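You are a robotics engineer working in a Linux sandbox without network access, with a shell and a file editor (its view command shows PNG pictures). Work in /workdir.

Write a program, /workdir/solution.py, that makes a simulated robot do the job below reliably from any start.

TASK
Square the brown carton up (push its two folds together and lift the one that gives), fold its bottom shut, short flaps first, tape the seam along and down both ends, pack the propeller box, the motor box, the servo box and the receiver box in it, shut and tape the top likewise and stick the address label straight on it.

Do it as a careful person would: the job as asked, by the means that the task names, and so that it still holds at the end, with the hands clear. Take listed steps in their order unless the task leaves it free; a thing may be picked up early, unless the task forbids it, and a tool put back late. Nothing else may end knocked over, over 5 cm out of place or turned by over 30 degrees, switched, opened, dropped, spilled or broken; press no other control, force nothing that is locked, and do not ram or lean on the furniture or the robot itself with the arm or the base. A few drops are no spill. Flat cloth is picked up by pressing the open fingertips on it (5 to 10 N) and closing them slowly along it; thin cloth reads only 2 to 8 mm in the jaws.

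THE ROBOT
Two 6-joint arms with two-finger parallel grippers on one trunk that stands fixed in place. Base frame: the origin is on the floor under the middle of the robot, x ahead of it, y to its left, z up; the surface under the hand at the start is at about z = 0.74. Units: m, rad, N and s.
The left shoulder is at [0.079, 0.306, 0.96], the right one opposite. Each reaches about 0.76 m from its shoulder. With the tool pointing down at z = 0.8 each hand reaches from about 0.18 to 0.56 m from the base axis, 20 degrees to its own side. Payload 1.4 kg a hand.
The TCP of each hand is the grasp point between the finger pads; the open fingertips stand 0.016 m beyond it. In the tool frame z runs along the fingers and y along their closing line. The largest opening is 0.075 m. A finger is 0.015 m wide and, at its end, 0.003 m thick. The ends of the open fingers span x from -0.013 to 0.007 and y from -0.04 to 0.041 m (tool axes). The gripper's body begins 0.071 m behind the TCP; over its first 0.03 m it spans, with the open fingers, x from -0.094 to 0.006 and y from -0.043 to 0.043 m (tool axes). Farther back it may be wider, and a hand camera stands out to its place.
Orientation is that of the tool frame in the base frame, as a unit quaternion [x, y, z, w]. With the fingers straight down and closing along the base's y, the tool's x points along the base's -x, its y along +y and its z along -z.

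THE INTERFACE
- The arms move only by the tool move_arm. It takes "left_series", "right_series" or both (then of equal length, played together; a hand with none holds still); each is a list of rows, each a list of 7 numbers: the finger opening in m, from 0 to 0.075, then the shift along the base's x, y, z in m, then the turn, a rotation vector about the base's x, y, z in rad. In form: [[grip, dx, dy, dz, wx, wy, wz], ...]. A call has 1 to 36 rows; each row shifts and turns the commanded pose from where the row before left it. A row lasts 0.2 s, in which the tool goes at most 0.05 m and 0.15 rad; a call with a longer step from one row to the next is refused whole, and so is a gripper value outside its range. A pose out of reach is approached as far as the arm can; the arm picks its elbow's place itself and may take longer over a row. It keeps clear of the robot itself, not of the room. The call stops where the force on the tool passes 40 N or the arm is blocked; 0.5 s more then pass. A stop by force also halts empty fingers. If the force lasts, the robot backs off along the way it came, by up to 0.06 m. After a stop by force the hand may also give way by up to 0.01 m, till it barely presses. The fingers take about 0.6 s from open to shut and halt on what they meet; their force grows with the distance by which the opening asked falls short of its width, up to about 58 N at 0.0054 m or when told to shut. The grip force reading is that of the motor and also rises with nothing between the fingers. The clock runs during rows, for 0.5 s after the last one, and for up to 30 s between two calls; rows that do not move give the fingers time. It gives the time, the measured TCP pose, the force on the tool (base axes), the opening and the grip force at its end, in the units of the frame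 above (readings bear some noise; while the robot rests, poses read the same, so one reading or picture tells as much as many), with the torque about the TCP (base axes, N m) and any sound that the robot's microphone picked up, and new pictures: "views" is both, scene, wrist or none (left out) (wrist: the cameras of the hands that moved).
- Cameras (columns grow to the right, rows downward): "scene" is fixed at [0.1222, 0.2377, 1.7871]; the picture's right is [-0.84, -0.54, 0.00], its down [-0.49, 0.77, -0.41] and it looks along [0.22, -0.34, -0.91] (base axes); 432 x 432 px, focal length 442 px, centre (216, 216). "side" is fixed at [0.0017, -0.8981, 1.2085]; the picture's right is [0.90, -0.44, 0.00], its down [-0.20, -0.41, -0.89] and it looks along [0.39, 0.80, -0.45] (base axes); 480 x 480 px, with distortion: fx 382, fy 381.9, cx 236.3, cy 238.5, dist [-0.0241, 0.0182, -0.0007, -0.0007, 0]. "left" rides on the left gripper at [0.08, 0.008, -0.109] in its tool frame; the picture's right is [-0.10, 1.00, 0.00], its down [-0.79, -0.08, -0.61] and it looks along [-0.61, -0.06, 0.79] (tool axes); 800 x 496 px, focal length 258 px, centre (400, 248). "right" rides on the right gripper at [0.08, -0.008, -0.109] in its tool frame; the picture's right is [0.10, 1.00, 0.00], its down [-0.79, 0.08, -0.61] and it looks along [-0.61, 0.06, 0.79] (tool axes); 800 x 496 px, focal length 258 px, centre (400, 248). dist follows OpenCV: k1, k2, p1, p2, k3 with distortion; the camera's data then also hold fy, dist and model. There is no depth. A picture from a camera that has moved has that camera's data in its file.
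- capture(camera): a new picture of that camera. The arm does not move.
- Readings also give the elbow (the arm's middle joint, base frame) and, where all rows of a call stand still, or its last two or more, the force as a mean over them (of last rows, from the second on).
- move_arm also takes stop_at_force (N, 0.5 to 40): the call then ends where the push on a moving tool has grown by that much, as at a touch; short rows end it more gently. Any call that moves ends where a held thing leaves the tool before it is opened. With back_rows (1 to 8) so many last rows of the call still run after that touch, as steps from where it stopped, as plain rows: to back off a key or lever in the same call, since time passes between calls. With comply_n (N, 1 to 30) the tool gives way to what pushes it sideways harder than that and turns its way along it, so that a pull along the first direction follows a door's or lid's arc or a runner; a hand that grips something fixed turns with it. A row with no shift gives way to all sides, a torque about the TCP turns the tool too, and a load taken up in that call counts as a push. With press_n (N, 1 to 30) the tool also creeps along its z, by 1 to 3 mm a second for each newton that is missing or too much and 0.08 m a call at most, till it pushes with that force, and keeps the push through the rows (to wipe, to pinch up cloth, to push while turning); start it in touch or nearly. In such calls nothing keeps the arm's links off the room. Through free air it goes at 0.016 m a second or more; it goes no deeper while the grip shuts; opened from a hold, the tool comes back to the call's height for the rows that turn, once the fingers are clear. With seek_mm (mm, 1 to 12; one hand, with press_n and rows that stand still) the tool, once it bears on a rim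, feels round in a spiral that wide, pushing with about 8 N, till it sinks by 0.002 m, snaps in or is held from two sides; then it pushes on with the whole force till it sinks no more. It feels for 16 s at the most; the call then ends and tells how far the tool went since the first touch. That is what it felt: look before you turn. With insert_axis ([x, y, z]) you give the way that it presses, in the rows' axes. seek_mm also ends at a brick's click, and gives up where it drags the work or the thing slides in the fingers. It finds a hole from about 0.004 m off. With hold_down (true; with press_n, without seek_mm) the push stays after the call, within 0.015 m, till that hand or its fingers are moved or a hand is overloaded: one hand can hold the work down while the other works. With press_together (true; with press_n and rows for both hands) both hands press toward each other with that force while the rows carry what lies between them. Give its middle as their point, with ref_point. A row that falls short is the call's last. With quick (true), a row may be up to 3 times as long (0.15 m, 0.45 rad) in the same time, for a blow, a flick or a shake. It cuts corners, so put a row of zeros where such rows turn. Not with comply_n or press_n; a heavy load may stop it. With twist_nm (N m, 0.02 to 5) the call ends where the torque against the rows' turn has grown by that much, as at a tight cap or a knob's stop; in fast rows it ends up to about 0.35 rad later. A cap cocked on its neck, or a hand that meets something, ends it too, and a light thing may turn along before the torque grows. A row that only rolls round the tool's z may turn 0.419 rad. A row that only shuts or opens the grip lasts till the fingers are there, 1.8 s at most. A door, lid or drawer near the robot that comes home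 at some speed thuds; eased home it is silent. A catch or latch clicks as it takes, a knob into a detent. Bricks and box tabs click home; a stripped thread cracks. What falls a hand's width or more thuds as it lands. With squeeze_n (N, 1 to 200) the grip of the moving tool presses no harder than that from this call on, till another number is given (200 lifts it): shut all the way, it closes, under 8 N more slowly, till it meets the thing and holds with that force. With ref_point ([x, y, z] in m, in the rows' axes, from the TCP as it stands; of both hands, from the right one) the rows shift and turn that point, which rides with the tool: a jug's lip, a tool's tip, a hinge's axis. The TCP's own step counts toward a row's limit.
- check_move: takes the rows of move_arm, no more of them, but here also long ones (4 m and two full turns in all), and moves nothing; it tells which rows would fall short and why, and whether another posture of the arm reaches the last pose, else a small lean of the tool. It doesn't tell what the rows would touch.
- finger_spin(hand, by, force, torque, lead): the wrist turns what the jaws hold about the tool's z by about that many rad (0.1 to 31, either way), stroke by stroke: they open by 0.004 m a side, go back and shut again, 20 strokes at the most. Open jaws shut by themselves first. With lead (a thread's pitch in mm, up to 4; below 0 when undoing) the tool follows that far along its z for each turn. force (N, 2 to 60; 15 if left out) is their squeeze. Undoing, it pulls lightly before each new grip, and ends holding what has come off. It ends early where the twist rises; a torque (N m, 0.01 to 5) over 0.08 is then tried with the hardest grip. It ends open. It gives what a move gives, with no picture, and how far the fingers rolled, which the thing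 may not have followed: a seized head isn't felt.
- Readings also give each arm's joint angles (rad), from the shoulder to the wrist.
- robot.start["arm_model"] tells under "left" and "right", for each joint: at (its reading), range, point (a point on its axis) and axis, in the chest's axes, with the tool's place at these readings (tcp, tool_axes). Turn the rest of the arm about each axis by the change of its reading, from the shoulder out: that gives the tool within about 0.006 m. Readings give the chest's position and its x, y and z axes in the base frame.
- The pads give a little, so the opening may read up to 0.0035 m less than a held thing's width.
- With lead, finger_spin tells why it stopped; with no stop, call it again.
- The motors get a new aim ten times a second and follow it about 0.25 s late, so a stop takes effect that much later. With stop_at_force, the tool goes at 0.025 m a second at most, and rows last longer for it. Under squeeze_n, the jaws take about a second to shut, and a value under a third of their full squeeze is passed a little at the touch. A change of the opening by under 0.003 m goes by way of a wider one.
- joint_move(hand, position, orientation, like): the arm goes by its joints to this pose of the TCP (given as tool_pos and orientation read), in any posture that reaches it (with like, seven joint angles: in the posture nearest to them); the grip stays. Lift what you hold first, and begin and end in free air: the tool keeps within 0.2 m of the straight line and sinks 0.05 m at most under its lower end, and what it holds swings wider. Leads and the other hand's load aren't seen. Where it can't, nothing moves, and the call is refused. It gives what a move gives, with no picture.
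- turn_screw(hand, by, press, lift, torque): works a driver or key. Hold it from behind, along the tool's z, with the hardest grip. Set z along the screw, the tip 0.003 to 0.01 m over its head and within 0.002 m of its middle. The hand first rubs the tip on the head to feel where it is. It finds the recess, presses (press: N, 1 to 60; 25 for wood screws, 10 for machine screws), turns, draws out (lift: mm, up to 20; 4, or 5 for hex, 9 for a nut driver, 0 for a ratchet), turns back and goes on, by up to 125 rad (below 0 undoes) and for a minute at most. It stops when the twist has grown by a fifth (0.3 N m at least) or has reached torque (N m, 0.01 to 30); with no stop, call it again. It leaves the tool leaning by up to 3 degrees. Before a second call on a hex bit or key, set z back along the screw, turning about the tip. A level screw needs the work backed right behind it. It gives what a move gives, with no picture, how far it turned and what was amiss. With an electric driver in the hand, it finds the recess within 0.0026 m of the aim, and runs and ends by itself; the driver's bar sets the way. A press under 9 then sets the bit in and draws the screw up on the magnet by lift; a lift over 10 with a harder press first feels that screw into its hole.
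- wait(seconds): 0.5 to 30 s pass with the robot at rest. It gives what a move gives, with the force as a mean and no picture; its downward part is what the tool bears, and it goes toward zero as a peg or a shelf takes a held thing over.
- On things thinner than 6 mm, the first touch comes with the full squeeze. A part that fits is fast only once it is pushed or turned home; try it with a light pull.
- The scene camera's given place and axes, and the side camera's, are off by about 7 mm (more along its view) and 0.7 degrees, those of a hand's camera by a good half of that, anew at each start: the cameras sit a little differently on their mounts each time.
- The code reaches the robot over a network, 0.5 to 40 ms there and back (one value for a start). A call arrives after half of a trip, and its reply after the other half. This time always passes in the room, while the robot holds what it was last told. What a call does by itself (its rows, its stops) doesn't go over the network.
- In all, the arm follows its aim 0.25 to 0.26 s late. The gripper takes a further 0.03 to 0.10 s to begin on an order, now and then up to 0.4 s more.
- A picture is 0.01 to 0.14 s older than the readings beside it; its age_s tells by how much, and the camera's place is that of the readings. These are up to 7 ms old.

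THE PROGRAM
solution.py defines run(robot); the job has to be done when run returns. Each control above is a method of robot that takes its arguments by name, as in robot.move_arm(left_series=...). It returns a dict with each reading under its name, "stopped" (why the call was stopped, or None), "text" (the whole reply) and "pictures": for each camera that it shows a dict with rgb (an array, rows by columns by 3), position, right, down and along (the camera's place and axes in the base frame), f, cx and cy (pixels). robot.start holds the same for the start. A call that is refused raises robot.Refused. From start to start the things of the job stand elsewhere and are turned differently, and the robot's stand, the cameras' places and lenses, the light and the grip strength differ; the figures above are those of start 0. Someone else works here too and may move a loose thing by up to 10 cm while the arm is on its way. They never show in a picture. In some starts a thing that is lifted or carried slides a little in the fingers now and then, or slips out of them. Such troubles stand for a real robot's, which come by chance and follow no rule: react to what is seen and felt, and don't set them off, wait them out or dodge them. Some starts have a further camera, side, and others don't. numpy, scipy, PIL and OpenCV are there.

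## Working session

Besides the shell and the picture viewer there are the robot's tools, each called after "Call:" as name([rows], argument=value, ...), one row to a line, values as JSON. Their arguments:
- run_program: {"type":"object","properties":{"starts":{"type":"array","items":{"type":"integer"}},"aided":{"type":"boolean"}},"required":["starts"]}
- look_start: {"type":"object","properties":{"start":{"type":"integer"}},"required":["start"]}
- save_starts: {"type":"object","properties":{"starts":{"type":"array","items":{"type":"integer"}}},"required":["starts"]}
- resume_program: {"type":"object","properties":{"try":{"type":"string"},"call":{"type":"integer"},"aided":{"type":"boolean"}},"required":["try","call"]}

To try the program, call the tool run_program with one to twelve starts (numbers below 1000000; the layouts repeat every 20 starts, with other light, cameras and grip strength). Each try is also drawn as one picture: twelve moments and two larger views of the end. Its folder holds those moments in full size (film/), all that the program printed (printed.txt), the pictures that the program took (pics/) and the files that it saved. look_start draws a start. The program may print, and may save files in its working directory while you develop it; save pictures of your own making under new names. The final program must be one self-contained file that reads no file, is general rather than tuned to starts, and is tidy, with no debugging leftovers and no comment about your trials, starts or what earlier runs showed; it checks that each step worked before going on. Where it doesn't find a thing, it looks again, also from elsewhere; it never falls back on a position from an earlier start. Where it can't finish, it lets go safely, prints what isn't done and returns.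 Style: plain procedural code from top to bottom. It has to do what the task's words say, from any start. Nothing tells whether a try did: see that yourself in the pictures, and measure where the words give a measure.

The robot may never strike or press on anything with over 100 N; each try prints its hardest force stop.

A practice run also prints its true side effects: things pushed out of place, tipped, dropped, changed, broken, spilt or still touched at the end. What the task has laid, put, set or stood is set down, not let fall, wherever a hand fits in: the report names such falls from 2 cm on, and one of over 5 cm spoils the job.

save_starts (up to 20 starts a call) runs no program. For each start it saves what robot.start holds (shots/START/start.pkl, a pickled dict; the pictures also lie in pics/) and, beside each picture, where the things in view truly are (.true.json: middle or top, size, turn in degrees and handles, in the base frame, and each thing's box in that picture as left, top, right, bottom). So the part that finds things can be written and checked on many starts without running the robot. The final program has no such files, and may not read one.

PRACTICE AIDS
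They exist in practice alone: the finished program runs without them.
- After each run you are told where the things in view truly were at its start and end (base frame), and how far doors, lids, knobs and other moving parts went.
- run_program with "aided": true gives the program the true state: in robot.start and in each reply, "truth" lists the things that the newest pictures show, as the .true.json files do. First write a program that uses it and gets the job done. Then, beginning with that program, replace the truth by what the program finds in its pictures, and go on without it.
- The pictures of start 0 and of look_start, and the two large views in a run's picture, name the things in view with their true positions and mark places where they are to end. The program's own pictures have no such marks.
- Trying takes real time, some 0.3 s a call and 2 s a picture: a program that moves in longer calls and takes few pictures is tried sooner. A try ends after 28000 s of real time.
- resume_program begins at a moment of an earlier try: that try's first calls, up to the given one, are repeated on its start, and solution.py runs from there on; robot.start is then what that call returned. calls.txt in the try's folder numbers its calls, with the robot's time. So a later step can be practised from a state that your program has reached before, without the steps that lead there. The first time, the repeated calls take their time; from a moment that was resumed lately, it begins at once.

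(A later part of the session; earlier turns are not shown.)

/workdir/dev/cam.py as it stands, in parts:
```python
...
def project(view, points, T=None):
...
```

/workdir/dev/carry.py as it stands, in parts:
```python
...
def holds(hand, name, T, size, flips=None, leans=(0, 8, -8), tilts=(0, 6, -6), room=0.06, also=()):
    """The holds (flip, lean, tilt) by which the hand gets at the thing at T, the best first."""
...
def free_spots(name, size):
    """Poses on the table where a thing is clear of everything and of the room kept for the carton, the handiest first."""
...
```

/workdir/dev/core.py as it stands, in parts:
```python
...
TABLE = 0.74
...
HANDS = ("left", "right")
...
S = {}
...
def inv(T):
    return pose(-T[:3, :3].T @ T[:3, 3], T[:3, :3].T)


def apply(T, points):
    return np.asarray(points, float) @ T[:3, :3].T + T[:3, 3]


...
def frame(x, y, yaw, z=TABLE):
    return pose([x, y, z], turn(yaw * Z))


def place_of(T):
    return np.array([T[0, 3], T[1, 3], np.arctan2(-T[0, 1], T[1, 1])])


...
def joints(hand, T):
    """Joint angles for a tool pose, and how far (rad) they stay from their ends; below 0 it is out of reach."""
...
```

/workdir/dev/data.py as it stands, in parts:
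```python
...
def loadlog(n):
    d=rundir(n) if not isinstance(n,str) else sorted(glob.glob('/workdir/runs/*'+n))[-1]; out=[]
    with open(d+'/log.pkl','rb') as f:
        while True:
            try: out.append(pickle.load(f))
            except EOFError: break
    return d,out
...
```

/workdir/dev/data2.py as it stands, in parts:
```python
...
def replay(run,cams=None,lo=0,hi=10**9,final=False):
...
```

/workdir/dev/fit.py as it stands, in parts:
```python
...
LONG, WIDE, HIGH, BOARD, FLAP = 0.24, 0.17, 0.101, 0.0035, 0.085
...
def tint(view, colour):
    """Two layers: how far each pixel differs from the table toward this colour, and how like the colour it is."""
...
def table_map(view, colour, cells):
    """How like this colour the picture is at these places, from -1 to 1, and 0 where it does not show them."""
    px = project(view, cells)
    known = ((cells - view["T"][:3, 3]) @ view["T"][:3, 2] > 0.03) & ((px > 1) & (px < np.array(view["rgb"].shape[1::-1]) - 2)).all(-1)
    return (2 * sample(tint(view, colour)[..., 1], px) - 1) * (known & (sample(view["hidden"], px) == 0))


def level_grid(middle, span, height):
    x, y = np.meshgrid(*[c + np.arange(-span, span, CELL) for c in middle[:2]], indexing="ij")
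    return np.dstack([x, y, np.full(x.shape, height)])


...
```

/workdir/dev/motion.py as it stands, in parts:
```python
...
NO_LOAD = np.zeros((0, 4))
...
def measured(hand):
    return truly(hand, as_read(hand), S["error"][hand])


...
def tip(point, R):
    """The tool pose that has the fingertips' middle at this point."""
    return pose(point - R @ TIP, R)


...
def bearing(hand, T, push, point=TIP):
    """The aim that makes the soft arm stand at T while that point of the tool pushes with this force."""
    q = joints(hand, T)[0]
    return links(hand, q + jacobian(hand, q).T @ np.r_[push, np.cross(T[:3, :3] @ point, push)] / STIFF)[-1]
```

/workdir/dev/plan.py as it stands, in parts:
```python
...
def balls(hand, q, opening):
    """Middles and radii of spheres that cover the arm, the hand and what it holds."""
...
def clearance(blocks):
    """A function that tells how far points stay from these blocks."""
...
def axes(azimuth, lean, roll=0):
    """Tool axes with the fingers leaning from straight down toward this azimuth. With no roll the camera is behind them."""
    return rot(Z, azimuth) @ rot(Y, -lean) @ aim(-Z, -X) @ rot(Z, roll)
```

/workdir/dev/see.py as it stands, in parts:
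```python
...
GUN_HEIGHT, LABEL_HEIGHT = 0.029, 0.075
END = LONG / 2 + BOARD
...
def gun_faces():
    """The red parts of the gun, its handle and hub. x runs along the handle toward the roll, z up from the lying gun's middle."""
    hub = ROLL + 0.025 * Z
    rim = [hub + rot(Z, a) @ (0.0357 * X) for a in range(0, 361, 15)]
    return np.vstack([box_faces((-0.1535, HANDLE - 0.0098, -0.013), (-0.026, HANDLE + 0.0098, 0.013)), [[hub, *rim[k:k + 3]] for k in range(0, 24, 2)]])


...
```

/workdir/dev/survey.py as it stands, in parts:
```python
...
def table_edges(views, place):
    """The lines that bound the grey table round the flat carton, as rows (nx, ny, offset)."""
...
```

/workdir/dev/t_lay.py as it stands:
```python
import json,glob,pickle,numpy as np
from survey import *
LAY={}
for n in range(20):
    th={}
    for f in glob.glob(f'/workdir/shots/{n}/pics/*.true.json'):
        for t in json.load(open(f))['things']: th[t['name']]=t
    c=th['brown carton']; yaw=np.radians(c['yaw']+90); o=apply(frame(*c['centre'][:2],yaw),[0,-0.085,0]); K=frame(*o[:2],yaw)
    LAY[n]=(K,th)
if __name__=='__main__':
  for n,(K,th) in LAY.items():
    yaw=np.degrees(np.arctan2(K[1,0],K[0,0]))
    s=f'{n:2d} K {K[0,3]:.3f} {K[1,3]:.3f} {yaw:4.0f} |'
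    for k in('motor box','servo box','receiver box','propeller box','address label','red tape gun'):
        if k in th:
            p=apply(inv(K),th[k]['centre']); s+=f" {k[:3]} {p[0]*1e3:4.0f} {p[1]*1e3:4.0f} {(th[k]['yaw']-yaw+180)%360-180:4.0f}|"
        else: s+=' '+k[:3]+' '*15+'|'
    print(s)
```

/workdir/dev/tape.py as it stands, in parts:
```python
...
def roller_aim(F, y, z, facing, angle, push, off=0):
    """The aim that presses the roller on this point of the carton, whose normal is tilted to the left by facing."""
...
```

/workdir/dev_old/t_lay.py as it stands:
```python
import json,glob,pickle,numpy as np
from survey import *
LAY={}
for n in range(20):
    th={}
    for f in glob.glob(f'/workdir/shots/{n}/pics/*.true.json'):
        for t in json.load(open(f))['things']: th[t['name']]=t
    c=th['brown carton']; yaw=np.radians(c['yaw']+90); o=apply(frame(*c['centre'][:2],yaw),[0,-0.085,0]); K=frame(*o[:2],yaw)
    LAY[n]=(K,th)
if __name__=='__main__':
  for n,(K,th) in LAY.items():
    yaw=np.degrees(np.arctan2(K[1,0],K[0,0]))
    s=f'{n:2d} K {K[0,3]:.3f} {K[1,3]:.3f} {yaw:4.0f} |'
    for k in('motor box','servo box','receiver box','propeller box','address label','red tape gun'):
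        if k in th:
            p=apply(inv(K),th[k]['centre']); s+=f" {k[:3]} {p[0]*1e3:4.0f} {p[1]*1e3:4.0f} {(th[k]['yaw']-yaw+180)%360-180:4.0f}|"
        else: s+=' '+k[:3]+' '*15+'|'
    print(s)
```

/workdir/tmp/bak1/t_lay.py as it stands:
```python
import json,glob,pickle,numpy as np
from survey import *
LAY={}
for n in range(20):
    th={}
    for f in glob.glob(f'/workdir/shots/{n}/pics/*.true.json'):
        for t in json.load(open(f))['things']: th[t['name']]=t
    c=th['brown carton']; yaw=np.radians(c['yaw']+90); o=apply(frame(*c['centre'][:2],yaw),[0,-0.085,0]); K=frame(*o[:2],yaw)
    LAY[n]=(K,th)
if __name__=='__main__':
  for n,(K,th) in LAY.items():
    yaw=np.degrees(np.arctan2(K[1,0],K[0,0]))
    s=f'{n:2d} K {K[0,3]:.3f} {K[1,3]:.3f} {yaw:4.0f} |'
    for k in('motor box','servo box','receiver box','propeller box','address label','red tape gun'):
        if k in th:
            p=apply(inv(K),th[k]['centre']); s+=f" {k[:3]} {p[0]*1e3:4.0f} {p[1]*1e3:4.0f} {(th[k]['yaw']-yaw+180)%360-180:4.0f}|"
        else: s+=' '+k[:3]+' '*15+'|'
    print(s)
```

```bash
cd /workdir/runs; for r in 069_start26 069_start12 069_start14 069_start16 068_start2 068_start6 068_start16 068_start11; do echo $r; grep -h -A3 "> table\|push_folds<open_up\|sunk" $r/log.txt | grep "push_folds<open_up\|sunk\|> table" | sed 's/push_folds<open_up//; s/ g=[0-9.]*//g' | cut -c1-105; done | awk '/sunk/{print; s=1; next} /^06/{print; s=0; next} /table/{s=0} s<2{print} s{s++}'
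```

```text
069_start26
  > table [-0.002 -0.001]
#112 t=189  L e=2,8,2 a=2 F=-4,6,2 R e=-0,-9,-6 a=3 F=1,-6,-2 
#113 t=191  L e=4,62,-24 a=16 F=-2,24,1 R e=-0,-52,-35 a=18 F=-5,-22,-1 
#114 t=192  L e=4,62,-24 a=16 F=-3,25,1 R e=0,-52,-38 a=18 F=-4,-22,-2 
#115 t=195  L e=2,23,-5 a=6 F=7,7,4 R e=1,-29,-17 a=9 F=-0,-13,1 
  > sunk -0.0053
#116 t=197  L e=4,16,-3 a=4 F=5,6,6 R e=-1,-6,-5 a=2 F=-0,-2,-1 
069_start12
  > table [-0.001  0.001]
#109 t=180  L e=2,9,0 a=2 F=-4,6,3 R e=-3,-10,-7 a=3 F=1,-5,-1 
#110 t=183  L e=13,64,-28 a=18 F=2,23,1 R e=-5,-52,-36 a=18 F=-2,-25,-1 
#111 t=184  L e=13,64,-28 a=18 F=4,22,-0 R e=-2,-52,-37 a=18 F=-4,-22,-1 
#112 t=186  L e=-1,17,-7 a=4 F=4,2,-2 R e=-1,-12,-10 a=4 F=-1,-4,-1 
  > sunk 0.0132
  > table [-0.001  0.001]
#143 t=225  L e=6,10,-4 a=3 F=-3,7,1 R e=-1,-12,-7 a=3 F=3,-7,-1 
#144 t=227  L e=15,64,-33 a=18 F=5,24,4 R e=-2,-54,-36 a=19 F=-2,-26,-1 
#145 t=229  L e=16,64,-33 a=18 F=4,24,3 R e=-2,-53,-37 a=19 F=-4,-24,-1 
#146 t=231  L e=6,21,-8 a=6 F=-2,8,4 R e=-3,-22,-13 a=7 F=-1,-8,1 
  > sunk 0.0013
#147 t=233  L e=5,5,-2 a=2 F=2,5,8 R e=-4,-11,-4 a=3 F=-1,-7,6 
069_start14
  > table [-0.002  0.002]
#131 t=206  L e=-0,12,-2 a=3 F=-4,8,1 R e=-0,-13,-8 a=3 F=1,-7,-1 
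#132 t=208  L e=-11,77,-38 a=20 F=-4,30,-1 R e=3,-65,-49 a=22 F=-2,-25,-2 
#133 t=210  L e=-10,77,-37 a=20 F=-2,26,-0 R e=3,-65,-51 a=22 F=-2,-22,-1 
#134 t=212  L e=-3,31,-8 a=7 F=5,6,5 R e=4,-36,-23 a=11 F=-1,-13,0 
  > sunk -0.0067
#135 t=214  L e=-3,23,-4 a=6 F=2,8,6 R e=4,-47,-16 a=14 F=-0,-18,5 
  > table [-0.002  0.001]
#170 t=265  L e=-3,14,-6 a=3 F=-3,7,-0 R e=1,-12,-8 a=4 F=-0,-5,-2 
#171 t=267  L e=-15,73,-35 a=20 F=-1,25,-2 R e=7,-59,-43 a=21 F=-2,-23,-1 
#172 t=268  L e=-15,72,-35 a=20 F=-1,25,-0 R e=8,-59,-45 a=21 F=-1,-23,-1 
#173 t=270  L e=-3,27,-10 a=7 F=0,8,-0 R e=1,-24,-16 a=8 F=-0,-8,0 
  > sunk 0.0022
#174 t=272  L e=2,9,-4 a=3 F=4,3,5 R e=-0,-10,-2 a=3 F=2,-7,6 
069_start16
  > table [-0.001  0.002]
  > table [-0.002  0.002]
#179 t=300  L e=-3,10,-1 a=2 F=-3,6,3 R e=-1,-10,-4 a=4 F=2,-7,1 
#180 t=303  L e=-15,71,-36 a=20 F=-2,25,0 R e=6,-62,-43 a=23 F=-1,-24,-2 
#181 t=304  L e=-15,71,-36 a=20 F=-1,24,0 R e=7,-62,-45 a=23 F=-1,-24,-1 
#182 t=306  L e=-4,25,-8 a=6 F=5,9,4 R e=6,-36,-20 a=12 F=-0,-13,1 
  > sunk -0.0094
#183 t=308  L e=-3,18,-5 a=5 F=4,8,9 R e=7,-48,-13 a=15 F=2,-19,6 
  > table [-0.002  0.002]
#217 t=353  L e=-4,13,-3 a=3 F=-3,9,4 R e=1,-10,-7 a=3 F=2,-6,-1 
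#218 t=355  L e=-22,78,-40 a=21 F=1,23,2 R e=10,-60,-46 a=22 F=-0,-25,1 
#219 t=356  L e=-22,78,-40 a=21 F=2,23,0 R e=10,-60,-48 a=22 F=1,-23,-0 
#220 t=358  L e=-9,28,-10 a=8 F=-0,9,3 R e=3,-24,-16 a=8 F=1,-10,0 
  > sunk 0.0044
#221 t=360  L e=-2,9,-5 a=3 F=3,3,6 R e=-0,-10,-3 a=3 F=1,-8,6 
068_start2
  > table [-0.002 -0.   ]
#134 t=214  L e=-1,18,1 a=4 F=2,9,11 R e=-1,-7,-5 a=3 F=0,-5,-1 
#135 t=216  L e=6,67,-22 a=19 F=1,29,9 R e=-5,-44,-33 a=17 F=-4,-24,-0 
#136 t=217  L e=6,67,-22 a=19 F=2,29,8 R e=-3,-43,-34 a=17 F=-4,-22,-1 
#137 t=219  L e=3,23,-5 a=7 F=-2,10,5 R e=-1,-16,-12 a=5 F=-1,-7,-1 
  > sunk 0.0049
#138 t=221  L e=3,8,-1 a=3 F=-1,4,4 R e=-1,-5,-3 a=2 F=-1,-5,2 
068_start6
  > table [-0.001 -0.001]
#98 t=171  L e=-5,29,5 a=6 F=-1,14,17 R e=-0,-5,-3 a=1 F=3,-2,-1 
#99 t=173  L e=-2,84,-21 a=21 F=-3,34,16 R e=-2,-47,-31 a=16 F=-1,-23,0 
#100 t=174  L e=-2,84,-21 a=21 F=-2,34,15 R e=-2,-46,-32 a=16 F=-2,-20,-1 
#101 t=177  L e=-0,33,-5 a=9 F=4,10,10 R e=1,-16,-10 a=5 F=-0,-6,-1 
  > sunk 0.0086
#102 t=179  L e=0,17,0 a=5 F=5,8,12 R e=0,-5,-3 a=1 F=0,-2,-1 
068_start16
  > table [0.    0.001]
  > table [-0.002  0.002]
#156 t=254  L e=-13,36,2 a=8 F=-2,16,17 R e=3,-6,-4 a=3 F=2,-5,-2 
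#157 t=257  L e=-33,107,-38 a=27 F=1,4,5 R e=15,-64,-44 a=23 F=1,-5,3  STOP row 9 (left hand): the arm wa
  > TROUBLE stopped in row 9 (left hand): the arm was blocked (hand on something outside); the commanded 
  > table [-0.002  0.002]
#187 t=297  L e=-11,29,1 a=7 F=-0,16,21 R e=-1,-2,-3 a=0 F=3,-2,-1 
#188 t=299  L e=-29,95,-35 a=25 F=0,3,1 R e=10,-62,-45 a=22 F=-0,-3,1  STOP row 9 (left hand): passed its
  > TROUBLE stopped in row 9 (left hand): the force on the tool passed its limit at 40 N (the readings ar
  > table [-0.002  0.001]
#219 t=342  L e=-11,35,-1 a=9 F=-0,18,21 R e=-1,-1,-2 a=0 F=2,-2,-1 
#220 t=344  L e=-26,106,-42 a=28 F=1,5,7 R e=9,-54,-39 a=19 F=1,-4,5  STOP row 9 (left hand): passed its 
  > TROUBLE stopped in row 9 (left hand): the force on the tool passed its limit at 40 N (the readings ar
  > table [-0.002  0.001]
#251 t=383  L e=-10,26,1 a=7 F=-0,18,23 R e=-1,-0,-2 a=1 F=-0,-0,-2 
#252 t=386  L e=-21,87,-35 a=23 F=2,4,3 R e=1,-42,-31 a=15 F=-0,-4,1  STOP row 9 (left hand): passed its 
  > TROUBLE stopped in row 9 (left hand): the force on the tool passed its limit at 40 N (the readings ar
  > table [-0.001  0.001]
#297 t=450  L e=-10,32,-3 a=8 F=-4,18,35 R e=-1,-4,-4 a=2 F=2,-3,-2 
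#298 t=452  L e=-19,99,-44 a=27 F=1,2,1 R e=5,-58,-42 a=21 F=0,-2,0  STOP row 9 (left hand): passed its l
  > TROUBLE stopped in row 9 (left hand): the force on the tool passed its limit at 42 N (the readings ar
068_start11
```

```bash
cd /workdir/dev; ./G 069_start12 112 128 | grep -v "^#" | cut -c1-170; ./G 069_start12 146 153 | cut -c1-150; grep -h "sunk" ../runs/0[3-6]*/log.txt | awk '{printf "%s ",$3}'; cat D; cat dry.py | head -70
```

```text
  > sunk 0.0132
Trouble: the fold does not give
  > TROUBLE the fold does not give @ require<open_up<square_up<attempt
  > show trouble mid 0.457 -0.183 0.066 yaw -101 tilt 17 LW=2
While backing off: stopped in row 4 (right hand): the held thing left the tool; the commanded pose is now the measured one
    guess 0.459 -0.181 yaw -11.5 sh 88 up [0 0 0 0] lo [0 0 0 0] L -> 0.452 -0.189 yaw -12.3 sh 87 up [-1 -1  0  0] lo [ 0 -1  1  0] L 0.97
  > carton 0.452 -0.189 yaw -12.3 sh 87 up [-1 -1  0  0] lo [ 0 -1  1  0] L share 0.97 | TRUE mid 0.453 -0.190 0.007 yaw -102 tilt 0 LW=2
  > room gun 0.0559
  > room propeller box 0.0495
  > room motor box 0.0451
  > room servo box 0.1794
  > room receiver box 0.0224
  > pitch [24, 0]
#146 t=231 push_folds<open_up L e=6,21,-8 a=6 F=-2,8,4 g=0.1 R e=-3,-22,-13 a=7 F=-1,-8,1 g=45.4 
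  > sunk 0.0013
#147 t=233 push_folds<open_up L e=5,5,-2 a=2 F=2,5,8 g=0.1 R e=-4,-11,-4 a=3 F=-1,-7,6 g=45.4 
#148 t=235 push_folds<open_up L e=1,8,-7 a=3 F=-2,3,0 g=0.1 R e=1,-3,-3 a=1 F=-1,-2,-0 g=45.3 
#149 t=236 push_folds<open_up L e=1,7,-7 a=3 F=0,2,1 g=0.1 R e=-3,0,5 a=1 F=-0,-2,12 g=44.9 
#150 t=237 bend_over<open_up R e=-6,7,9 a=3 F=-2,-2,18 g=45.2 
  > height -0.0021
#151 t=239 bend_over<open_up L e=5,-3,-7 a=1 F=0,0,-1 g=0.1 
#152 t=242 travel<park L e=8,-5,-3 a=2 F=2,1,1 g=0.1 
#153 t=246 bend_over<open_up R e=-4,-3,8 a=1 F=-4,-2,10 g=45.2 
-0.0009 0.0068 0.0049 0.0086 -0.0096 0.0132 0.0013 -0.0067 0.0022 -0.0094 0.0044 -0.0053 0.0159 #!/bin/bash
# D "layouts" "layouts": two dry runs side by side
cd /workdir/dev; export OMP_NUM_THREADS=1 OPENBLAS_NUM_THREADS=1
python3 dry.py $1 > ../tmp/d1.txt 2>&1 & python3 dry.py $2 > ../tmp/d2.txt 2>&1; wait
cat ../tmp/d1.txt ../tmp/d2.txt | grep "^==" | cut -c1-420; cat ../tmp/d1.txt ../tmp/d2.txt | grep -v "^==" | sort | cut -c1-150
"""dry.py LAYOUT...: the whole job against a robot that tracks perfectly, with faked vision."""
import sys,os,time,pickle,traceback
sys.path.insert(0,'/workdir/dev')
import numpy as np, build
from t_lay import LAY
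np.set_printoptions(precision=3,suppress=True,linewidth=200)
LEAF=pickle.load(open('/workdir/tmp/leaf.pkl','rb'))
GUN={11:dict(centre=[0.325,-0.469],yaw=4)}
VERB=os.environ.get('V')
def dry(n,seed=0):
    G={}; exec(compile(build.joined(True),'lib','exec'),G); globals().update({k:v for k,v in G.items() if not k.startswith('__')})
    K,th=LAY[n]; rng=np.random.default_rng(n+100*seed); true={}
    for name in BOXES: t=th[name]; true[name]=frame(*t['centre'][:2],np.radians(t['yaw']))
    t=th['address label']; true['label']=frame(*t['centre'][:2],np.radians(t['yaw']+90))
    t=th.get('red tape gun') or GUN.get(n); true['gun']=frame(*t['centre'][:2],np.radians(t['yaw'])) if t and not seed else K@frame(rng.uniform(-0.03,0.05),rng.uniform(-0.34,-0.275),np.radians(rng.uniform(-16,10)),0)
    start=pickle.load(open(f'/workdir/shots/{n}/start.pkl','rb')); notes={}; out=[]
    def where_():
        return '<'.join([f.name for f in traceback.extract_stack() if f.filename=='lib' and f.name not in('run','attempt','play','go','go_both','<lambda>','<genexpr>','<dictcomp>','<listcomp>')][::-1][:3])
    class Fake:
        Refused=KeyboardInterrupt
        def __init__(s): s.start=start; s.r={k:v for k,v in start.items() if k!='pictures'}; s.r.update(stopped=None,text=''); s.T={h:as_read(h,start) for h in HANDS}; s.calls=0
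        def move_arm(s,**kw):
            w=where_(); s.calls+=1
            for i in range(max(len(kw.get(h+'_series',[])) for h in HANDS)):
                B={}
                for h in HANDS:
                    if h+'_series' in kw:
                        row=kw[h+'_series'][i]; s.T[h]=pose(s.T[h][:3,3]+row[1:4],turn(row[4:])@s.T[h][:3,:3]); g=row[0]
                        if g<0.005 and h in S['held']: g=s.r[h+'_finger_gap']
                        elif g<0.005 and w.startswith('take'):
                            name=sys._getframe(3).f_locals['name']; g=BOXES[name][1][1] if name in BOXES else 0.022
                        elif g<0.005: g=0.002
                        s.r[h+'_finger_gap']=g
                    q,room=joints(h,s.T[h]); B[h]=P,r=balls(h,q,s.r[h+'_finger_gap'])
                    if h+'_series' not in kw: continue
                    def low(k,v): notes[(w,h[0],k)]=min(notes.get((w,h[0],k),1),v)
                    if room<0.02: low('J%d'%np.minimum(q-LIMITS[:,0],LIMITS[:,1]-q).argmin(),room)
                    for name,bl in S['world'].items():
                        if name=='carton' and not any(k in w.split('<')[0] for k in('travel','take','release','put','peel')) or name in BOXES and w.startswith(('take','settle<take','put')) or name=='gun' and w.startswith(('take','settle<take','put')) or name=='label' and 'peel' in w: continue
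                        d=clearance(bl)(P)-r
                        if name=='table':
                            d[len(d)-11-len(S['load'][h]):-11]=1
                            if 'fold' in w or 'drag' in w or 'bend_over' in w: d[[0,1,12,13]]=1
                        if d.min()<(0.004 if name!='carton' else -0.003): low(name,d.min())
                d=(np.linalg.norm(B['left'][0][:,None]-B['right'][0],axis=2)-B['left'][1][:,None]-B['right'][1]).min()
                if d<0.004: notes[(w,'b','arms')]=min(notes.get((w,'b','arms'),1),d)
            for h in HANDS:
                s.r[h+'_tool_pos']=list(s.T[h][:3,3]); s.r[h+'_orientation']=list(Rotation.from_matrix(s.T[h][:3,:3]).as_quat())
            s.r['t']+=0.5+0.2*(i+1); return dict(s.r)
        def wait(s,seconds): s.r['t']+=seconds; return dict(s.r)
    def survey():
        go_both([parking("left")],[parking("right")],{h:OPEN for h in HANDS})
        S['edges']=np.vstack([ConvexHull(apply(frame(*LEAF[n][:2],-13*DEGREE),[[x,y,0] for x in(-0.467,0.15) for y in(-0.45,0.47)])[:,:2]).equations,[1,0,-0.71]]); S['world']['unseen']=[block(np.eye(4),(0,-2,TABLE),(2,2,TABLE+0.085))]; S['world']['leaflet']=[block(frame(*LEAF[n])@pose(0*X,rot(Y,30)),(-0.005,-0.215,0),(0.2,0.215,0.305))]; return place_of(K)
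    def spot(name,views,near,span):
        if name in S['things']: true[name]=S['things'][name][0]
        note(name,true[name],BOXES[name][1] if name in BOXES else None); return True
    def fit_carton(views,x,search): return x,1,0
    real=G['require']
    def require(c,m):
        if 'roller' not in m and 'fold does' not in m: real(c,m)
    def dbg(*a):
        if a[0]=='pitch': out.append(str(a[1]).replace(' ',''))
        if a[0]=='move': out.append(f'{a[1][:3]}:{a[2][0]}{a[3]}->{np.round(a[4][:2]*1e3).astype(int)}{np.degrees(a[4][2]):.0f}')
        if a[0]=='trouble' and os.environ.get('STOP'):
            pickle.dump({k:v for k,v in S.items() if k!='robot'},open('/workdir/tmp/S.pkl','wb')); tb=sys.exc_info()[2]
            while tb.tb_next:
                tb=tb.tb_next; print(tb.tb_frame.f_code.co_name,tb.tb_lineno,{k:v for k,v in tb.tb_frame.f_locals.items() if k in('hand','name','hold','T','q','room','grip','goal')})
            print(*out,sys.exc_info()[1],flush=True); os._exit(0)
        if a[0]=='trouble': out.append('TROUBLE '+traceback.format_exc().strip().splitlines()[-1]+' @'+'<'.join([f.name for f in traceback.extract_tb(sys.exc_info()[2])][::-1][:5]))
        if a[0]=='carton':
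```

```bash
cd /workdir/runs; for r in 069_start26 069_start14 069_start16 068_start2 068_start6; do echo $r; grep -h "bend<fold_short\|bend<fold_long\|show far\|show both" $r/log.txt | sed 's/ g=[0-9.]*//g; s/mid.*tilt//' | cut -c1-125 | sed -n '1p;3,4p;6p;8p'; grep -B3 "show far" $r/log.txt | head -1; done; cat ../dev/ed.py; sed -n 70,100p ../dev/dry.py
```

```text
069_start26
#197 t=344 bend<fold_short L e=10,-14,6 a=4 F=-0,0,2 R e=-6,11,-0 a=4 F=-6,2,1 
#215 t=388 bend<fold_long L e=4,-12,16 a=5 F=0,0,8 R e=-2,3,4 a=2 F=-2,-0,4 
  > show both  90 BB=90 BT=2 FB=89 LB=92 LW=88 RB=90
#535 t=971 bend<fold_short L e=10,-8,9 a=4 F=-1,1,3 R e=-4,10,2 a=4 F=-4,1,3 
  > show far  90 FB=90 FT=64 LB=90 LT=89 LW=88 RB=90 RT=87
#568 t=1033 bend<start_long R e=-4,1,0 a=1 F=2,0,4 g=0.0 
069_start14
#253 t=417 bend<fold_short L e=9,-13,4 a=5 F=1,-1,2 R e=-9,10,-1 a=4 F=-4,1,1 
#271 t=459 bend<fold_long L e=7,-11,15 a=5 F=1,-0,8 R e=-4,4,7 a=2 F=-1,-2,8 
  > show both  90 BB=90 BT=3 FB=90 FT=-2 LB=92 LW=88 RB=91
#581 t=1007 bend<fold_short L e=10,-8,8 a=3 F=-0,0,4 R e=-5,14,6 a=5 F=-4,3,2 
  > show far  90 BB=90 FB=90 FT=64 LB=90 LT=89 LW=88 RB=90 RT=87
#615 t=1070 bend<start_long R e=-1,0,3 a=2 F=3,0,-0 g=0.0 
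069_start16
#305 t=514 bend<fold_short L e=7,-14,3 a=5 F=0,-1,2 R e=-8,10,-0 a=4 F=-4,1,1 
#325 t=559 bend<fold_long L e=3,-12,14 a=5 F=-0,1,8 R e=-5,4,6 a=3 F=-2,-2,9 
  > show both  90 BB=90 BT=6 FB=90 FT=-4 LB=92 LW=88 RB=91
#673 t=1188 bend<fold_short L e=7,-10,8 a=4 F=-1,3,4 R e=-6,8,-0 a=4 F=-5,3,5 
  > show far  90 BB=90 FT=64 LB=90 LT=89 LW=88 RB=90 RT=87
#705 t=1249 bend<start_long R e=-2,-1,1 a=1 F=2,0,10 g=0.1 
068_start2
#220 t=368 bend<fold_short L e=8,-15,5 a=4 F=0,0,1 R e=-4,11,-1 a=4 F=-5,2,1 
#239 t=412 bend<fold_long L e=2,-11,13 a=4 F=0,0,5 R e=-3,5,5 a=2 F=-1,-2,7 
  > show both  90 BB=90 BT=5 FB=90 FT=-3 LB=91 LW=88 RB=90
068_start6
#181 t=321 bend<fold_short L e=7,-15,5 a=4 F=0,-0,1 R e=-5,10,0 a=4 F=-6,3,1 
#198 t=363 bend<fold_long L e=4,-14,14 a=5 F=1,-0,9 R e=-4,3,6 a=2 F=-2,-2,6 
  > show both  90 BB=90 BT=2 FB=88 LB=91 LW=88 RB=90
#532 t=983 bend<fold_short L e=6,-9,8 a=4 F=-1,2,4 R e=-5,13,2 a=5 F=-3,3,2 
  > show far  90 BB=90 FB=90 FT=64 LB=90 LT=89 LW=88 RB=90 RT=87
#566 t=1046 bend<start_long R e=-5,1,1 a=1 F=2,-0,6 g=0.1 
import re
def sub(f,a,b,n=1):
    s=open(f).read(); assert s.count(a)>=1,(f,a); open(f,'w').write(s.replace(a,b) if n==0 else s.replace(a,b,n))
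def cut(f,name,new=''):
    s=open(f).read(); m=re.search(r'^def %s\(.*?(?=^\S|\Z)'%name,s,flags=re.M|re.S); new=new.strip('\n')+'\n\n\n' if new else ''
    open(f,'w').write((s[:m.start()]+new+s[m.end():]).rstrip('\n')+'\n'); return m.group(0).rstrip('\n')+'\n\n\n'
        if a[0]=='carton':
            for name,(T,size) in S['things'].items():
                if name in S['world']:
                    d=clearance(S['world']['carton'])(apply(T,footprint(name,size))).min()
                    if d<0.008: notes[(where_(),'c',name)]=d
            d=clearance(S['world']['stand']+S['world']['leaflet'])(carton_faces(S['carton']).reshape(-1,3)).min()
            if d<0.015 and shear()<80: notes[(where_(),'c','room')]=d
    put0=G['release']
    def stowed(name): return name not in S['world'] and name not in [v[0] for v in S['held'].values()]
    G.update(survey=survey,spot=spot,look=lambda *a:None,fit_carton=fit_carton,check_unmoved=lambda:0,require=require,taped=lambda:flaps().min()>85,in_carton=stowed,label_on_carton=lambda:0,print=lambda *a:0)
    DBG[0]=dbg; t0=time.time(); F=Fake(); G['run'](F)
    print(f'== {n} t={F.r["t"]:.0f} calls={F.calls} cpu={time.time()-t0:.0f}',*out,flush=True)
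    return notes
if __name__=='__main__':
    allnotes={}
    for a in sys.argv[1:]:
        try:
            for k,v in dry(int(a)%20,int(a)//20).items(): allnotes.setdefault(k,[]).append((a,v))
        except Exception: print(a,traceback.format_exc()[-500:]); break
    for k,v in allnotes.items(): print(*k,' '.join(f'{a}:{x*(100 if k[2][0]=="J" else 1000):.0f}' for a,x in v))
```

```bash
cd /workdir/dev; cat > t_y.py <<'E'
from data import *
from main import *
import main,sys
np.set_printoptions(precision=3,suppress=True,linewidth=200)
d,L=loadlog('069_start11')
k,name,kw,e,st=[x for x in L if 'left_tool_pos' in x[3]][-1]; S.update(st); S['reading']=e
for n,(T,s) in S['things'].items(): print(n,place_of(T))
print(S['places'],S['carton'][:4]); print(S['edges'])
T,size=S['things']['propeller box']
print([(hand, hold) for hand in HANDS for hold in holds(hand,'propeller box', T, size, None, (0, 10, -10, 20, -20), (0, 8, -8, 16, -16, 24, -24))[:4]])
sp=free_spots('propeller box',size); print(len(sp),[place_of(s) for s in sp[:10]])
E
python3 t_y.py; ./G 069_start11 | grep move
```

```text
gun [ 0.526 -0.503 -0.341]
propeller box [ 0.481 -0.168  1.297]
motor box [ 0.236  0.182 -0.343]
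servo box [0.318 0.252 1.155]
receiver box [ 0.349  0.144 -1.681]
label [ 0.517  0.217 -0.559]
{'opened': array([ 0.355, -0.131, -0.14 ]), 'lying': array([ 0.354, -0.135, -0.14 ]), 'work': array([ 0.373, -0.13 ,  0.559]), 'stood': array([ 0.373, -0.13 ,  0.052]), 'tipped': array([ 0.373, -0.155,  0.14 ])} [ 0.31  -0.131 -0.301  1.507]
[[ 1.    -0.    -0.719]
 [ 0.    -1.    -0.73 ]
 [ 0.559  0.829 -0.538]
 [-0.661 -0.75  -0.143]
 [-0.607 -0.794 -0.201]
 [-1.     0.     0.119]
 [-0.995  0.101  0.144]
 [ 0.     1.    -0.375]
 [-0.707  0.707 -0.117]
 [-0.966  0.258  0.101]
 [-0.986  0.164  0.13 ]
 [-0.976  0.217  0.115]
 [ 0.275  0.962 -0.441]
 [ 0.196  0.981 -0.415]
 [ 0.211  0.977 -0.418]]
[('right', (180, 0, 8)), ('right', (180, -10, 8)), ('right', (180, 10, 8)), ('right', (0, 0, 16))]
8 [array([0.48 , 0.12 , 2.618]), array([0.48 , 0.1  , 2.618]), array([0.5  , 0.1  , 2.618]), array([0.52 , 0.08 , 2.618]), array([0.46 , 0.14 , 2.618]), array([0.52 , 0.1  , 2.618]), array([0.54 , 0.08 , 2.618]), array([0.42 , 0.2  , 1.571])]
52  > move gun right (180, 0, 0) [ 0.52  -0.5   -0.349] (180, 0, 0)
72  > TROUBLE there is no place to put the propeller box @ plan_move<move<make_room<square_up<attempt
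87  > TROUBLE there is no place to put the propeller box @ plan_move<move<make_room<square_up<attempt
102  > TROUBLE there is no place to put the propeller box @ plan_move<move<make_room<square_up<attempt
117  > TROUBLE there is no place to put the propeller box @ plan_move<move<make_room<square_up<attempt
132  > TROUBLE there is no place to put the propeller box @ plan_move<move<make_room<square_up<attempt
```

```bash
cd /workdir/dev; cat > t_y.py <<'E'
from data2 import *
from main import *
ims=[]
for run in ['069_start11','069_start9','069_start1','069_start3','069_start12','069_start14','069_start16','069_start26']:
    d,L=loadlog(run); hi=[k for k,n,kw,e,st in L if 'places' in st][0]
    vs=[v for v in replay(run,None,1,hi,True) if v['camera']!='side']
    if run=='069_start16': vs=[v for v in vs if v['k']>45]
    place=S['first']; cells=level_grid(np.array([0.4,-0.15]),0.7,TABLE)
    vote=sum(table_map(v,'table',cells) for v in vs); n=sum(np.abs(table_map(v,'table',cells))>0 for v in vs)
    im=np.zeros(vote.shape+(3,),np.uint8); im[vote>0.3]=(200,200,200); im[vote<-0.3]=(120,60,30); im[n==0]=(0,0,120)
    old=(cells[...,:2]@S['edges'][:,:2].T+S['edges'][:,2]).max(-1); im[np.abs(old)<0.003]=(255,0,0)
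    E=table_edges(vs,place); new=(cells[...,:2]@E[:,:2].T+E[:,2]).max(-1); im[np.abs(new)<0.003]=(0,255,0)
    ims.append(im[::-1,::-1][30:210])
cv2.imwrite('../tmp/m.png',np.vstack([np.hstack(ims[:4]),np.hstack(ims[4:])])[...,::-1])
E
python3 t_y.py
```

```text
(no output)
```

View /workdir/tmp/m.png

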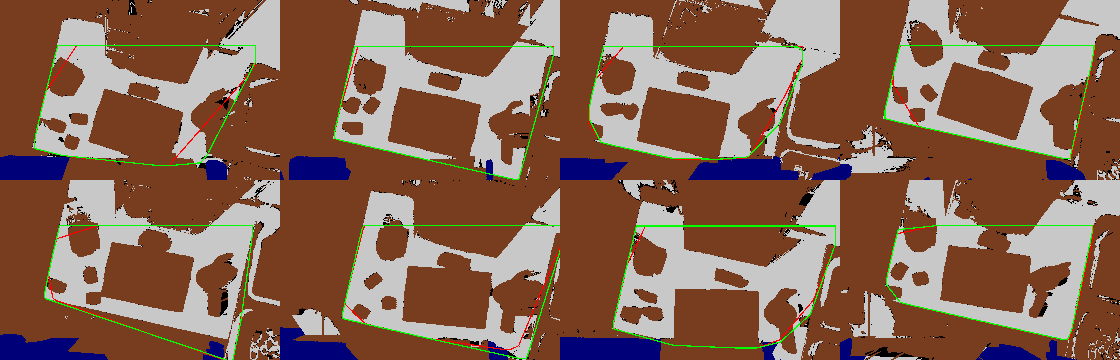

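```bash
cd /workdir/dev; cat > t_y.py <<'E'
from data2 import *
from main import *
import glob
ims=[]
for run,lo,hi in [('069_start16',384,392),('069_start9',73,76)]:
    for v in replay(run,['right'],lo,hi):
        if 'right' not in S['held']: continue
        name,hold,grip=S['held']['right']
        S['load']={h:NO_LOAD for h in HANDS}
        im=v['rgb'].copy()
        faces=apply(measured('right')@inv(grip),gun_faces()+GUN_HEIGHT*Z)
        for q in project(v,faces): cv2.polylines(im,[q.astype(np.int32)],True,(0,255,0),1)
        ims.append(im[::-1,::-1]); ims.append(np.dstack([(tint(v,'red')[...,1]*255).astype(np.uint8)]*3)[::-1,::-1]); print(run,v['k'],hold)
cv2.imwrite('../tmp/m.png',cv2.resize(np.vstack([np.hstack(ims[i:i+2]) for i in range(0,len(ims),2)]),None,fx=.75,fy=.75)[...,::-1])
E
python3 t_y.py
```

```text
069_start16 389 (0, -10, 0)
069_start9 75 (180, 0, 0)
```

View /workdir/tmp/m.png

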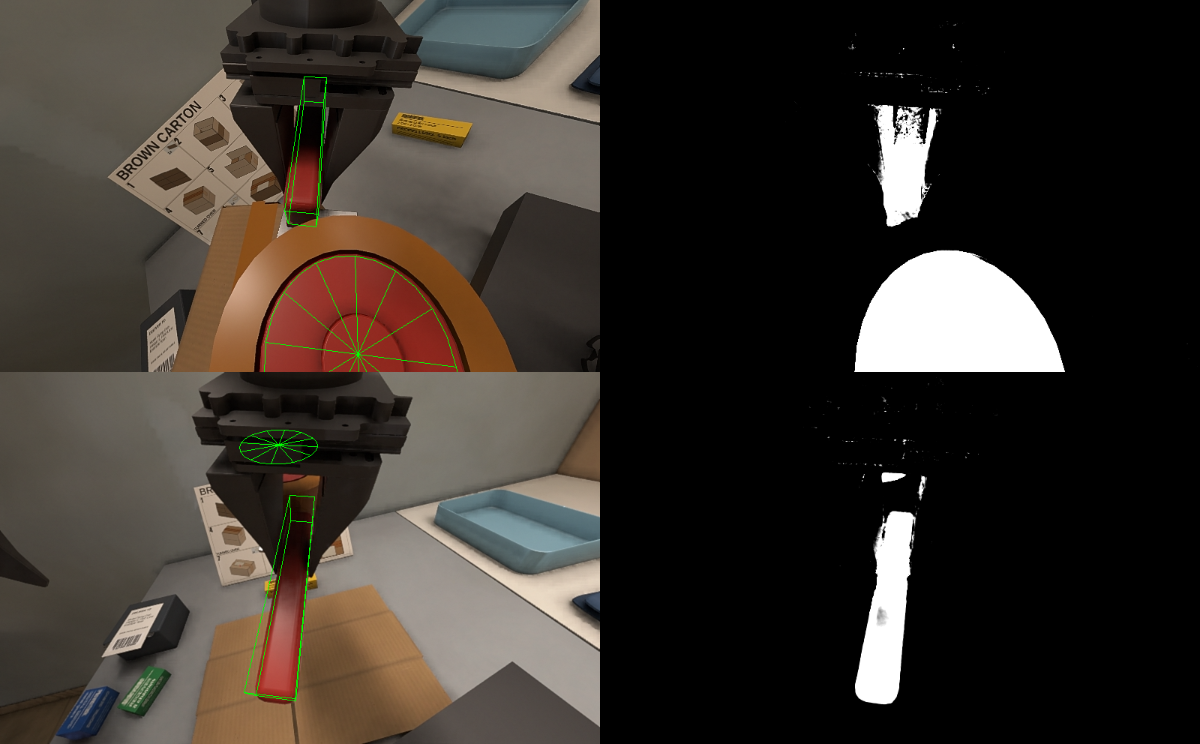

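```bash
cd /workdir/dev; cat > t_y.py <<'E'
from data import *
from main import *
np.set_printoptions(precision=2,suppress=True,linewidth=200)
d,L=loadlog('069_start14'); k,name,kw,e,st=[x for x in L if x[0]==364][0]; S.update(st); S['reading']=e
def R_(place,az,lean,roll,push,z=0.114,lift=0.02):
    F=frame(*place); T=tip(apply(F,[0,-END-0.003,z+lift]),axes(az,lean,roll)); return bearing('right',T,push*F[:3,1]),T
for place in [(0.405,-0.165,36.8),(0.39,-0.155,32),(0.373,-0.155,32),(0.373,-0.125,32),(0.42,-0.15,40),(0.39,-0.18,20),(0.39,-0.18,8),(0.373,-0.18,8)]:
    yaw=place[2]; p=(place[0],place[1],np.radians(yaw)); az,lean=max(76,yaw+55),min(58,66-yaw/2)
    B,T=R_(p,az,lean,80,14); q,room=joints('right',B); print(place,az,lean,q,round(room,2),joints('right',T)[0])
    print('    ',[(da,dl,round(joints('right',R_(p,az+da,lean+dl,80,14)[0])[1],2)) for da,dl in((-10,0),(10,0),(0,-8),(0,8),(-10,-8),(-20,0))])
# taping: clearance of the post
d,L=loadlog('069_start16'); k,name,kw,e,st=[x for x in L if x[0]==373][0]; S.update(st); S['reading']=e; S['lead']=np.zeros(3)
for top,lows in((0.186,(20,26,32,38)),(0.1045,(30,36,42))):
  for place in [(0.36,-0.15,33),(0.373,-0.155,32),(0.373,-0.125,32),(0.373,-0.155,38),(0.39,-0.155,32),(0.39,-0.125,32)]:
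    F=frame(place[0],place[1],np.radians(place[2])); out=[]
    for low in lows:
        Ts=[roller_aim(F,*s) for s in((END+0.016,top+BOARD,0,low,7),(END,top-0.03,90,low,0,0.004),(END,top-0.06,90,low,0,0.004),(END,top-0.06,90,low,8))]
        qs=[joints('right',T) for T in Ts]
        c=[(clearance(S['world']['stand'][i:i+1])(P)-r).min() for i in(0,1) for P,r in [tuple(np.concatenate(z) for z in zip(*[balls('right',q,0.022) for q,_ in qs]))]]
        out.append('%d: beam %.0f post %.0f room %.2f'%(low,c[0]*1e3,c[1]*1e3,min(r for _,r in qs)))
    print(top,place,' | '.join(out))
E
python3 t_y.py
```

```text
(0.405, -0.165, 36.8) 91.8 47.6 [-0.18  1.01  0.93  1.64  0.87 -0.47] -0.11 [-0.2   1.01  0.91  1.47  0.8  -0.51]
     [(-10, 0, np.float64(0.18)), (10, 0, np.float64(-0.49)), (0, -8, np.float64(-0.04)), (0, 8, np.float64(-0.21)), (-10, -8, np.float64(0.19)), (-20, 0, np.float64(0.46))]
(0.39, -0.155, 32) 87 50.0 [-0.21  0.83  1.27  1.42  0.93 -0.4 ] 0.12 [-0.23  0.83  1.26  1.26  0.85 -0.44]
     [(-10, 0, np.float64(0.39)), (10, 0, np.float64(-0.15)), (0, -8, np.float64(0.16)), (0, 8, np.float64(0.04)), (-10, -8, np.float64(0.38)), (-20, 0, np.float64(0.49))]
(0.373, -0.155, 32) 87 50.0 [-0.22  0.77  1.39  1.38  0.93 -0.41] 0.16 [-0.24  0.77  1.37  1.22  0.85 -0.45]
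     [(-10, 0, np.float64(0.42)), (10, 0, np.float64(-0.09)), (0, -8, np.float64(0.2)), (0, 8, np.float64(0.08)), (-10, -8, np.float64(0.41)), (-20, 0, np.float64(0.49))]
(0.373, -0.125, 32) 87 50.0 [-0.15  0.72  1.46  1.26  0.95 -0.31] 0.28 [-0.17  0.72  1.45  1.11  0.87 -0.35]
     [(-10, 0, np.float64(0.48)), (10, 0, np.float64(0.02)), (0, -8, np.float64(0.3)), (0, 8, np.float64(0.23)), (-10, -8, np.float64(0.51)), (-20, 0, np.float64(0.49))]
(0.42, -0.15, 40) 95 46.0 [-0.12  1.18  0.59  1.8   0.85 -0.45] -0.26 [-0.14  1.17  0.58  1.62  0.78 -0.49]
     [(-10, 0, np.float64(0.09)), (10, 0, np.float64(-0.54)), (0, -8, np.float64(-0.17)), (0, 8, np.float64(-0.48)), (-10, -8, np.float64(0.1)), (-20, 0, np.float64(0.38))]
(0.39, -0.18, 20) 76 56.0 [-0.36  0.72  1.54  1.24  1.03 -0.38] 0.29 [-0.38  0.71  1.53  1.1   0.96 -0.42]
     [(-10, 0, np.float64(0.39)), (10, 0, np.float64(0.01)), (0, -8, np.float64(0.34)), (0, 8, np.float64(0.21)), (-10, -8, np.float64(0.51)), (-20, 0, np.float64(0.4))]
(0.39, -0.18, 8) 76 58 [-0.41  0.68  1.64  1.24  1.06 -0.48] 0.29 [-0.43  0.67  1.62  1.13  0.98 -0.52]
     [(-10, 0, np.float64(0.36)), (10, 0, np.float64(0.03)), (0, -8, np.float64(0.36)), (0, 8, np.float64(0.18)), (-10, -8, np.float64(0.47)), (-20, 0, np.float64(0.35))]
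(0.373, -0.18, 8) 76 58 [-0.43  0.63  1.71  1.24  1.05 -0.51] 0.3 [-0.45  0.63  1.7   1.12  0.98 -0.55]
     [(-10, 0, np.float64(0.36)), (10, 0, np.float64(0.05)), (0, -8, np.float64(0.37)), (0, 8, np.float64(0.19)), (-10, -8, np.float64(0.48)), (-20, 0, np.float64(0.35))]
0.186 (0.36, -0.15, 33) 20: beam 61 post -13 room 0.11 | 26: beam 71 post -7 room 0.14 | 32: beam 80 post 0 room 0.17 | 38: beam 87 post 9 room 0.21
0.186 (0.373, -0.155, 32) 20: beam 61 post 1 room 0.14 | 26: beam 71 post 7 room 0.17 | 32: beam 80 post 14 room 0.20 | 38: beam 88 post 21 room 0.24
0.186 (0.373, -0.125, 32) 20: beam 62 post 0 room 0.14 | 26: beam 71 post 6 room 0.17 | 32: beam 80 post 14 room 0.20 | 38: beam 88 post 20 room 0.23
0.186 (0.373, -0.155, 38) 20: beam 61 post -20 room 0.18 | 26: beam 71 post -11 room 0.20 | 32: beam 80 post -2 room 0.24 | 38: beam 87 post 9 room 0.28
0.186 (0.39, -0.155, 32) 20: beam 61 post 14 room 0.19 | 26: beam 71 post 19 room 0.21 | 32: beam 80 post 25 room 0.25 | 38: beam 88 post 35 room 0.29
0.186 (0.39, -0.125, 32) 20: beam 62 post 14 room 0.19 | 26: beam 71 post 19 room 0.21 | 32: beam 80 post 25 room 0.24 | 38: beam 88 post 32 room 0.28
0.1045 (0.36, -0.15, 33) 30: beam -5 post -2 room 0.16 | 36: beam 3 post 6 room 0.19 | 42: beam 10 post 14 room 0.23
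0.1045 (0.373, -0.155, 32) 30: beam -5 post 11 room 0.19 | 36: beam 3 post 18 room 0.22 | 42: beam 10 post 27 room 0.27
0.1045 (0.373, -0.125, 32) 30: beam -5 post 11 room 0.19 | 36: beam 3 post 18 room 0.22 | 42: beam 10 post 25 room 0.26
0.1045 (0.373, -0.155, 38) 30: beam -5 post -5 room 0.23 | 36: beam 3 post 5 room 0.27 | 42: beam 10 post 19 room 0.32
0.1045 (0.39, -0.155, 32) 30: beam -5 post 23 room 0.23 | 36: beam 4 post 30 room 0.27 | 42: beam 12 post 40 room 0.32
0.1045 (0.39, -0.125, 32) 30: beam -4 post 23 room 0.23 | 36: beam 4 post 29 room 0.27 | 42: beam 12 post 37 room 0.31
```

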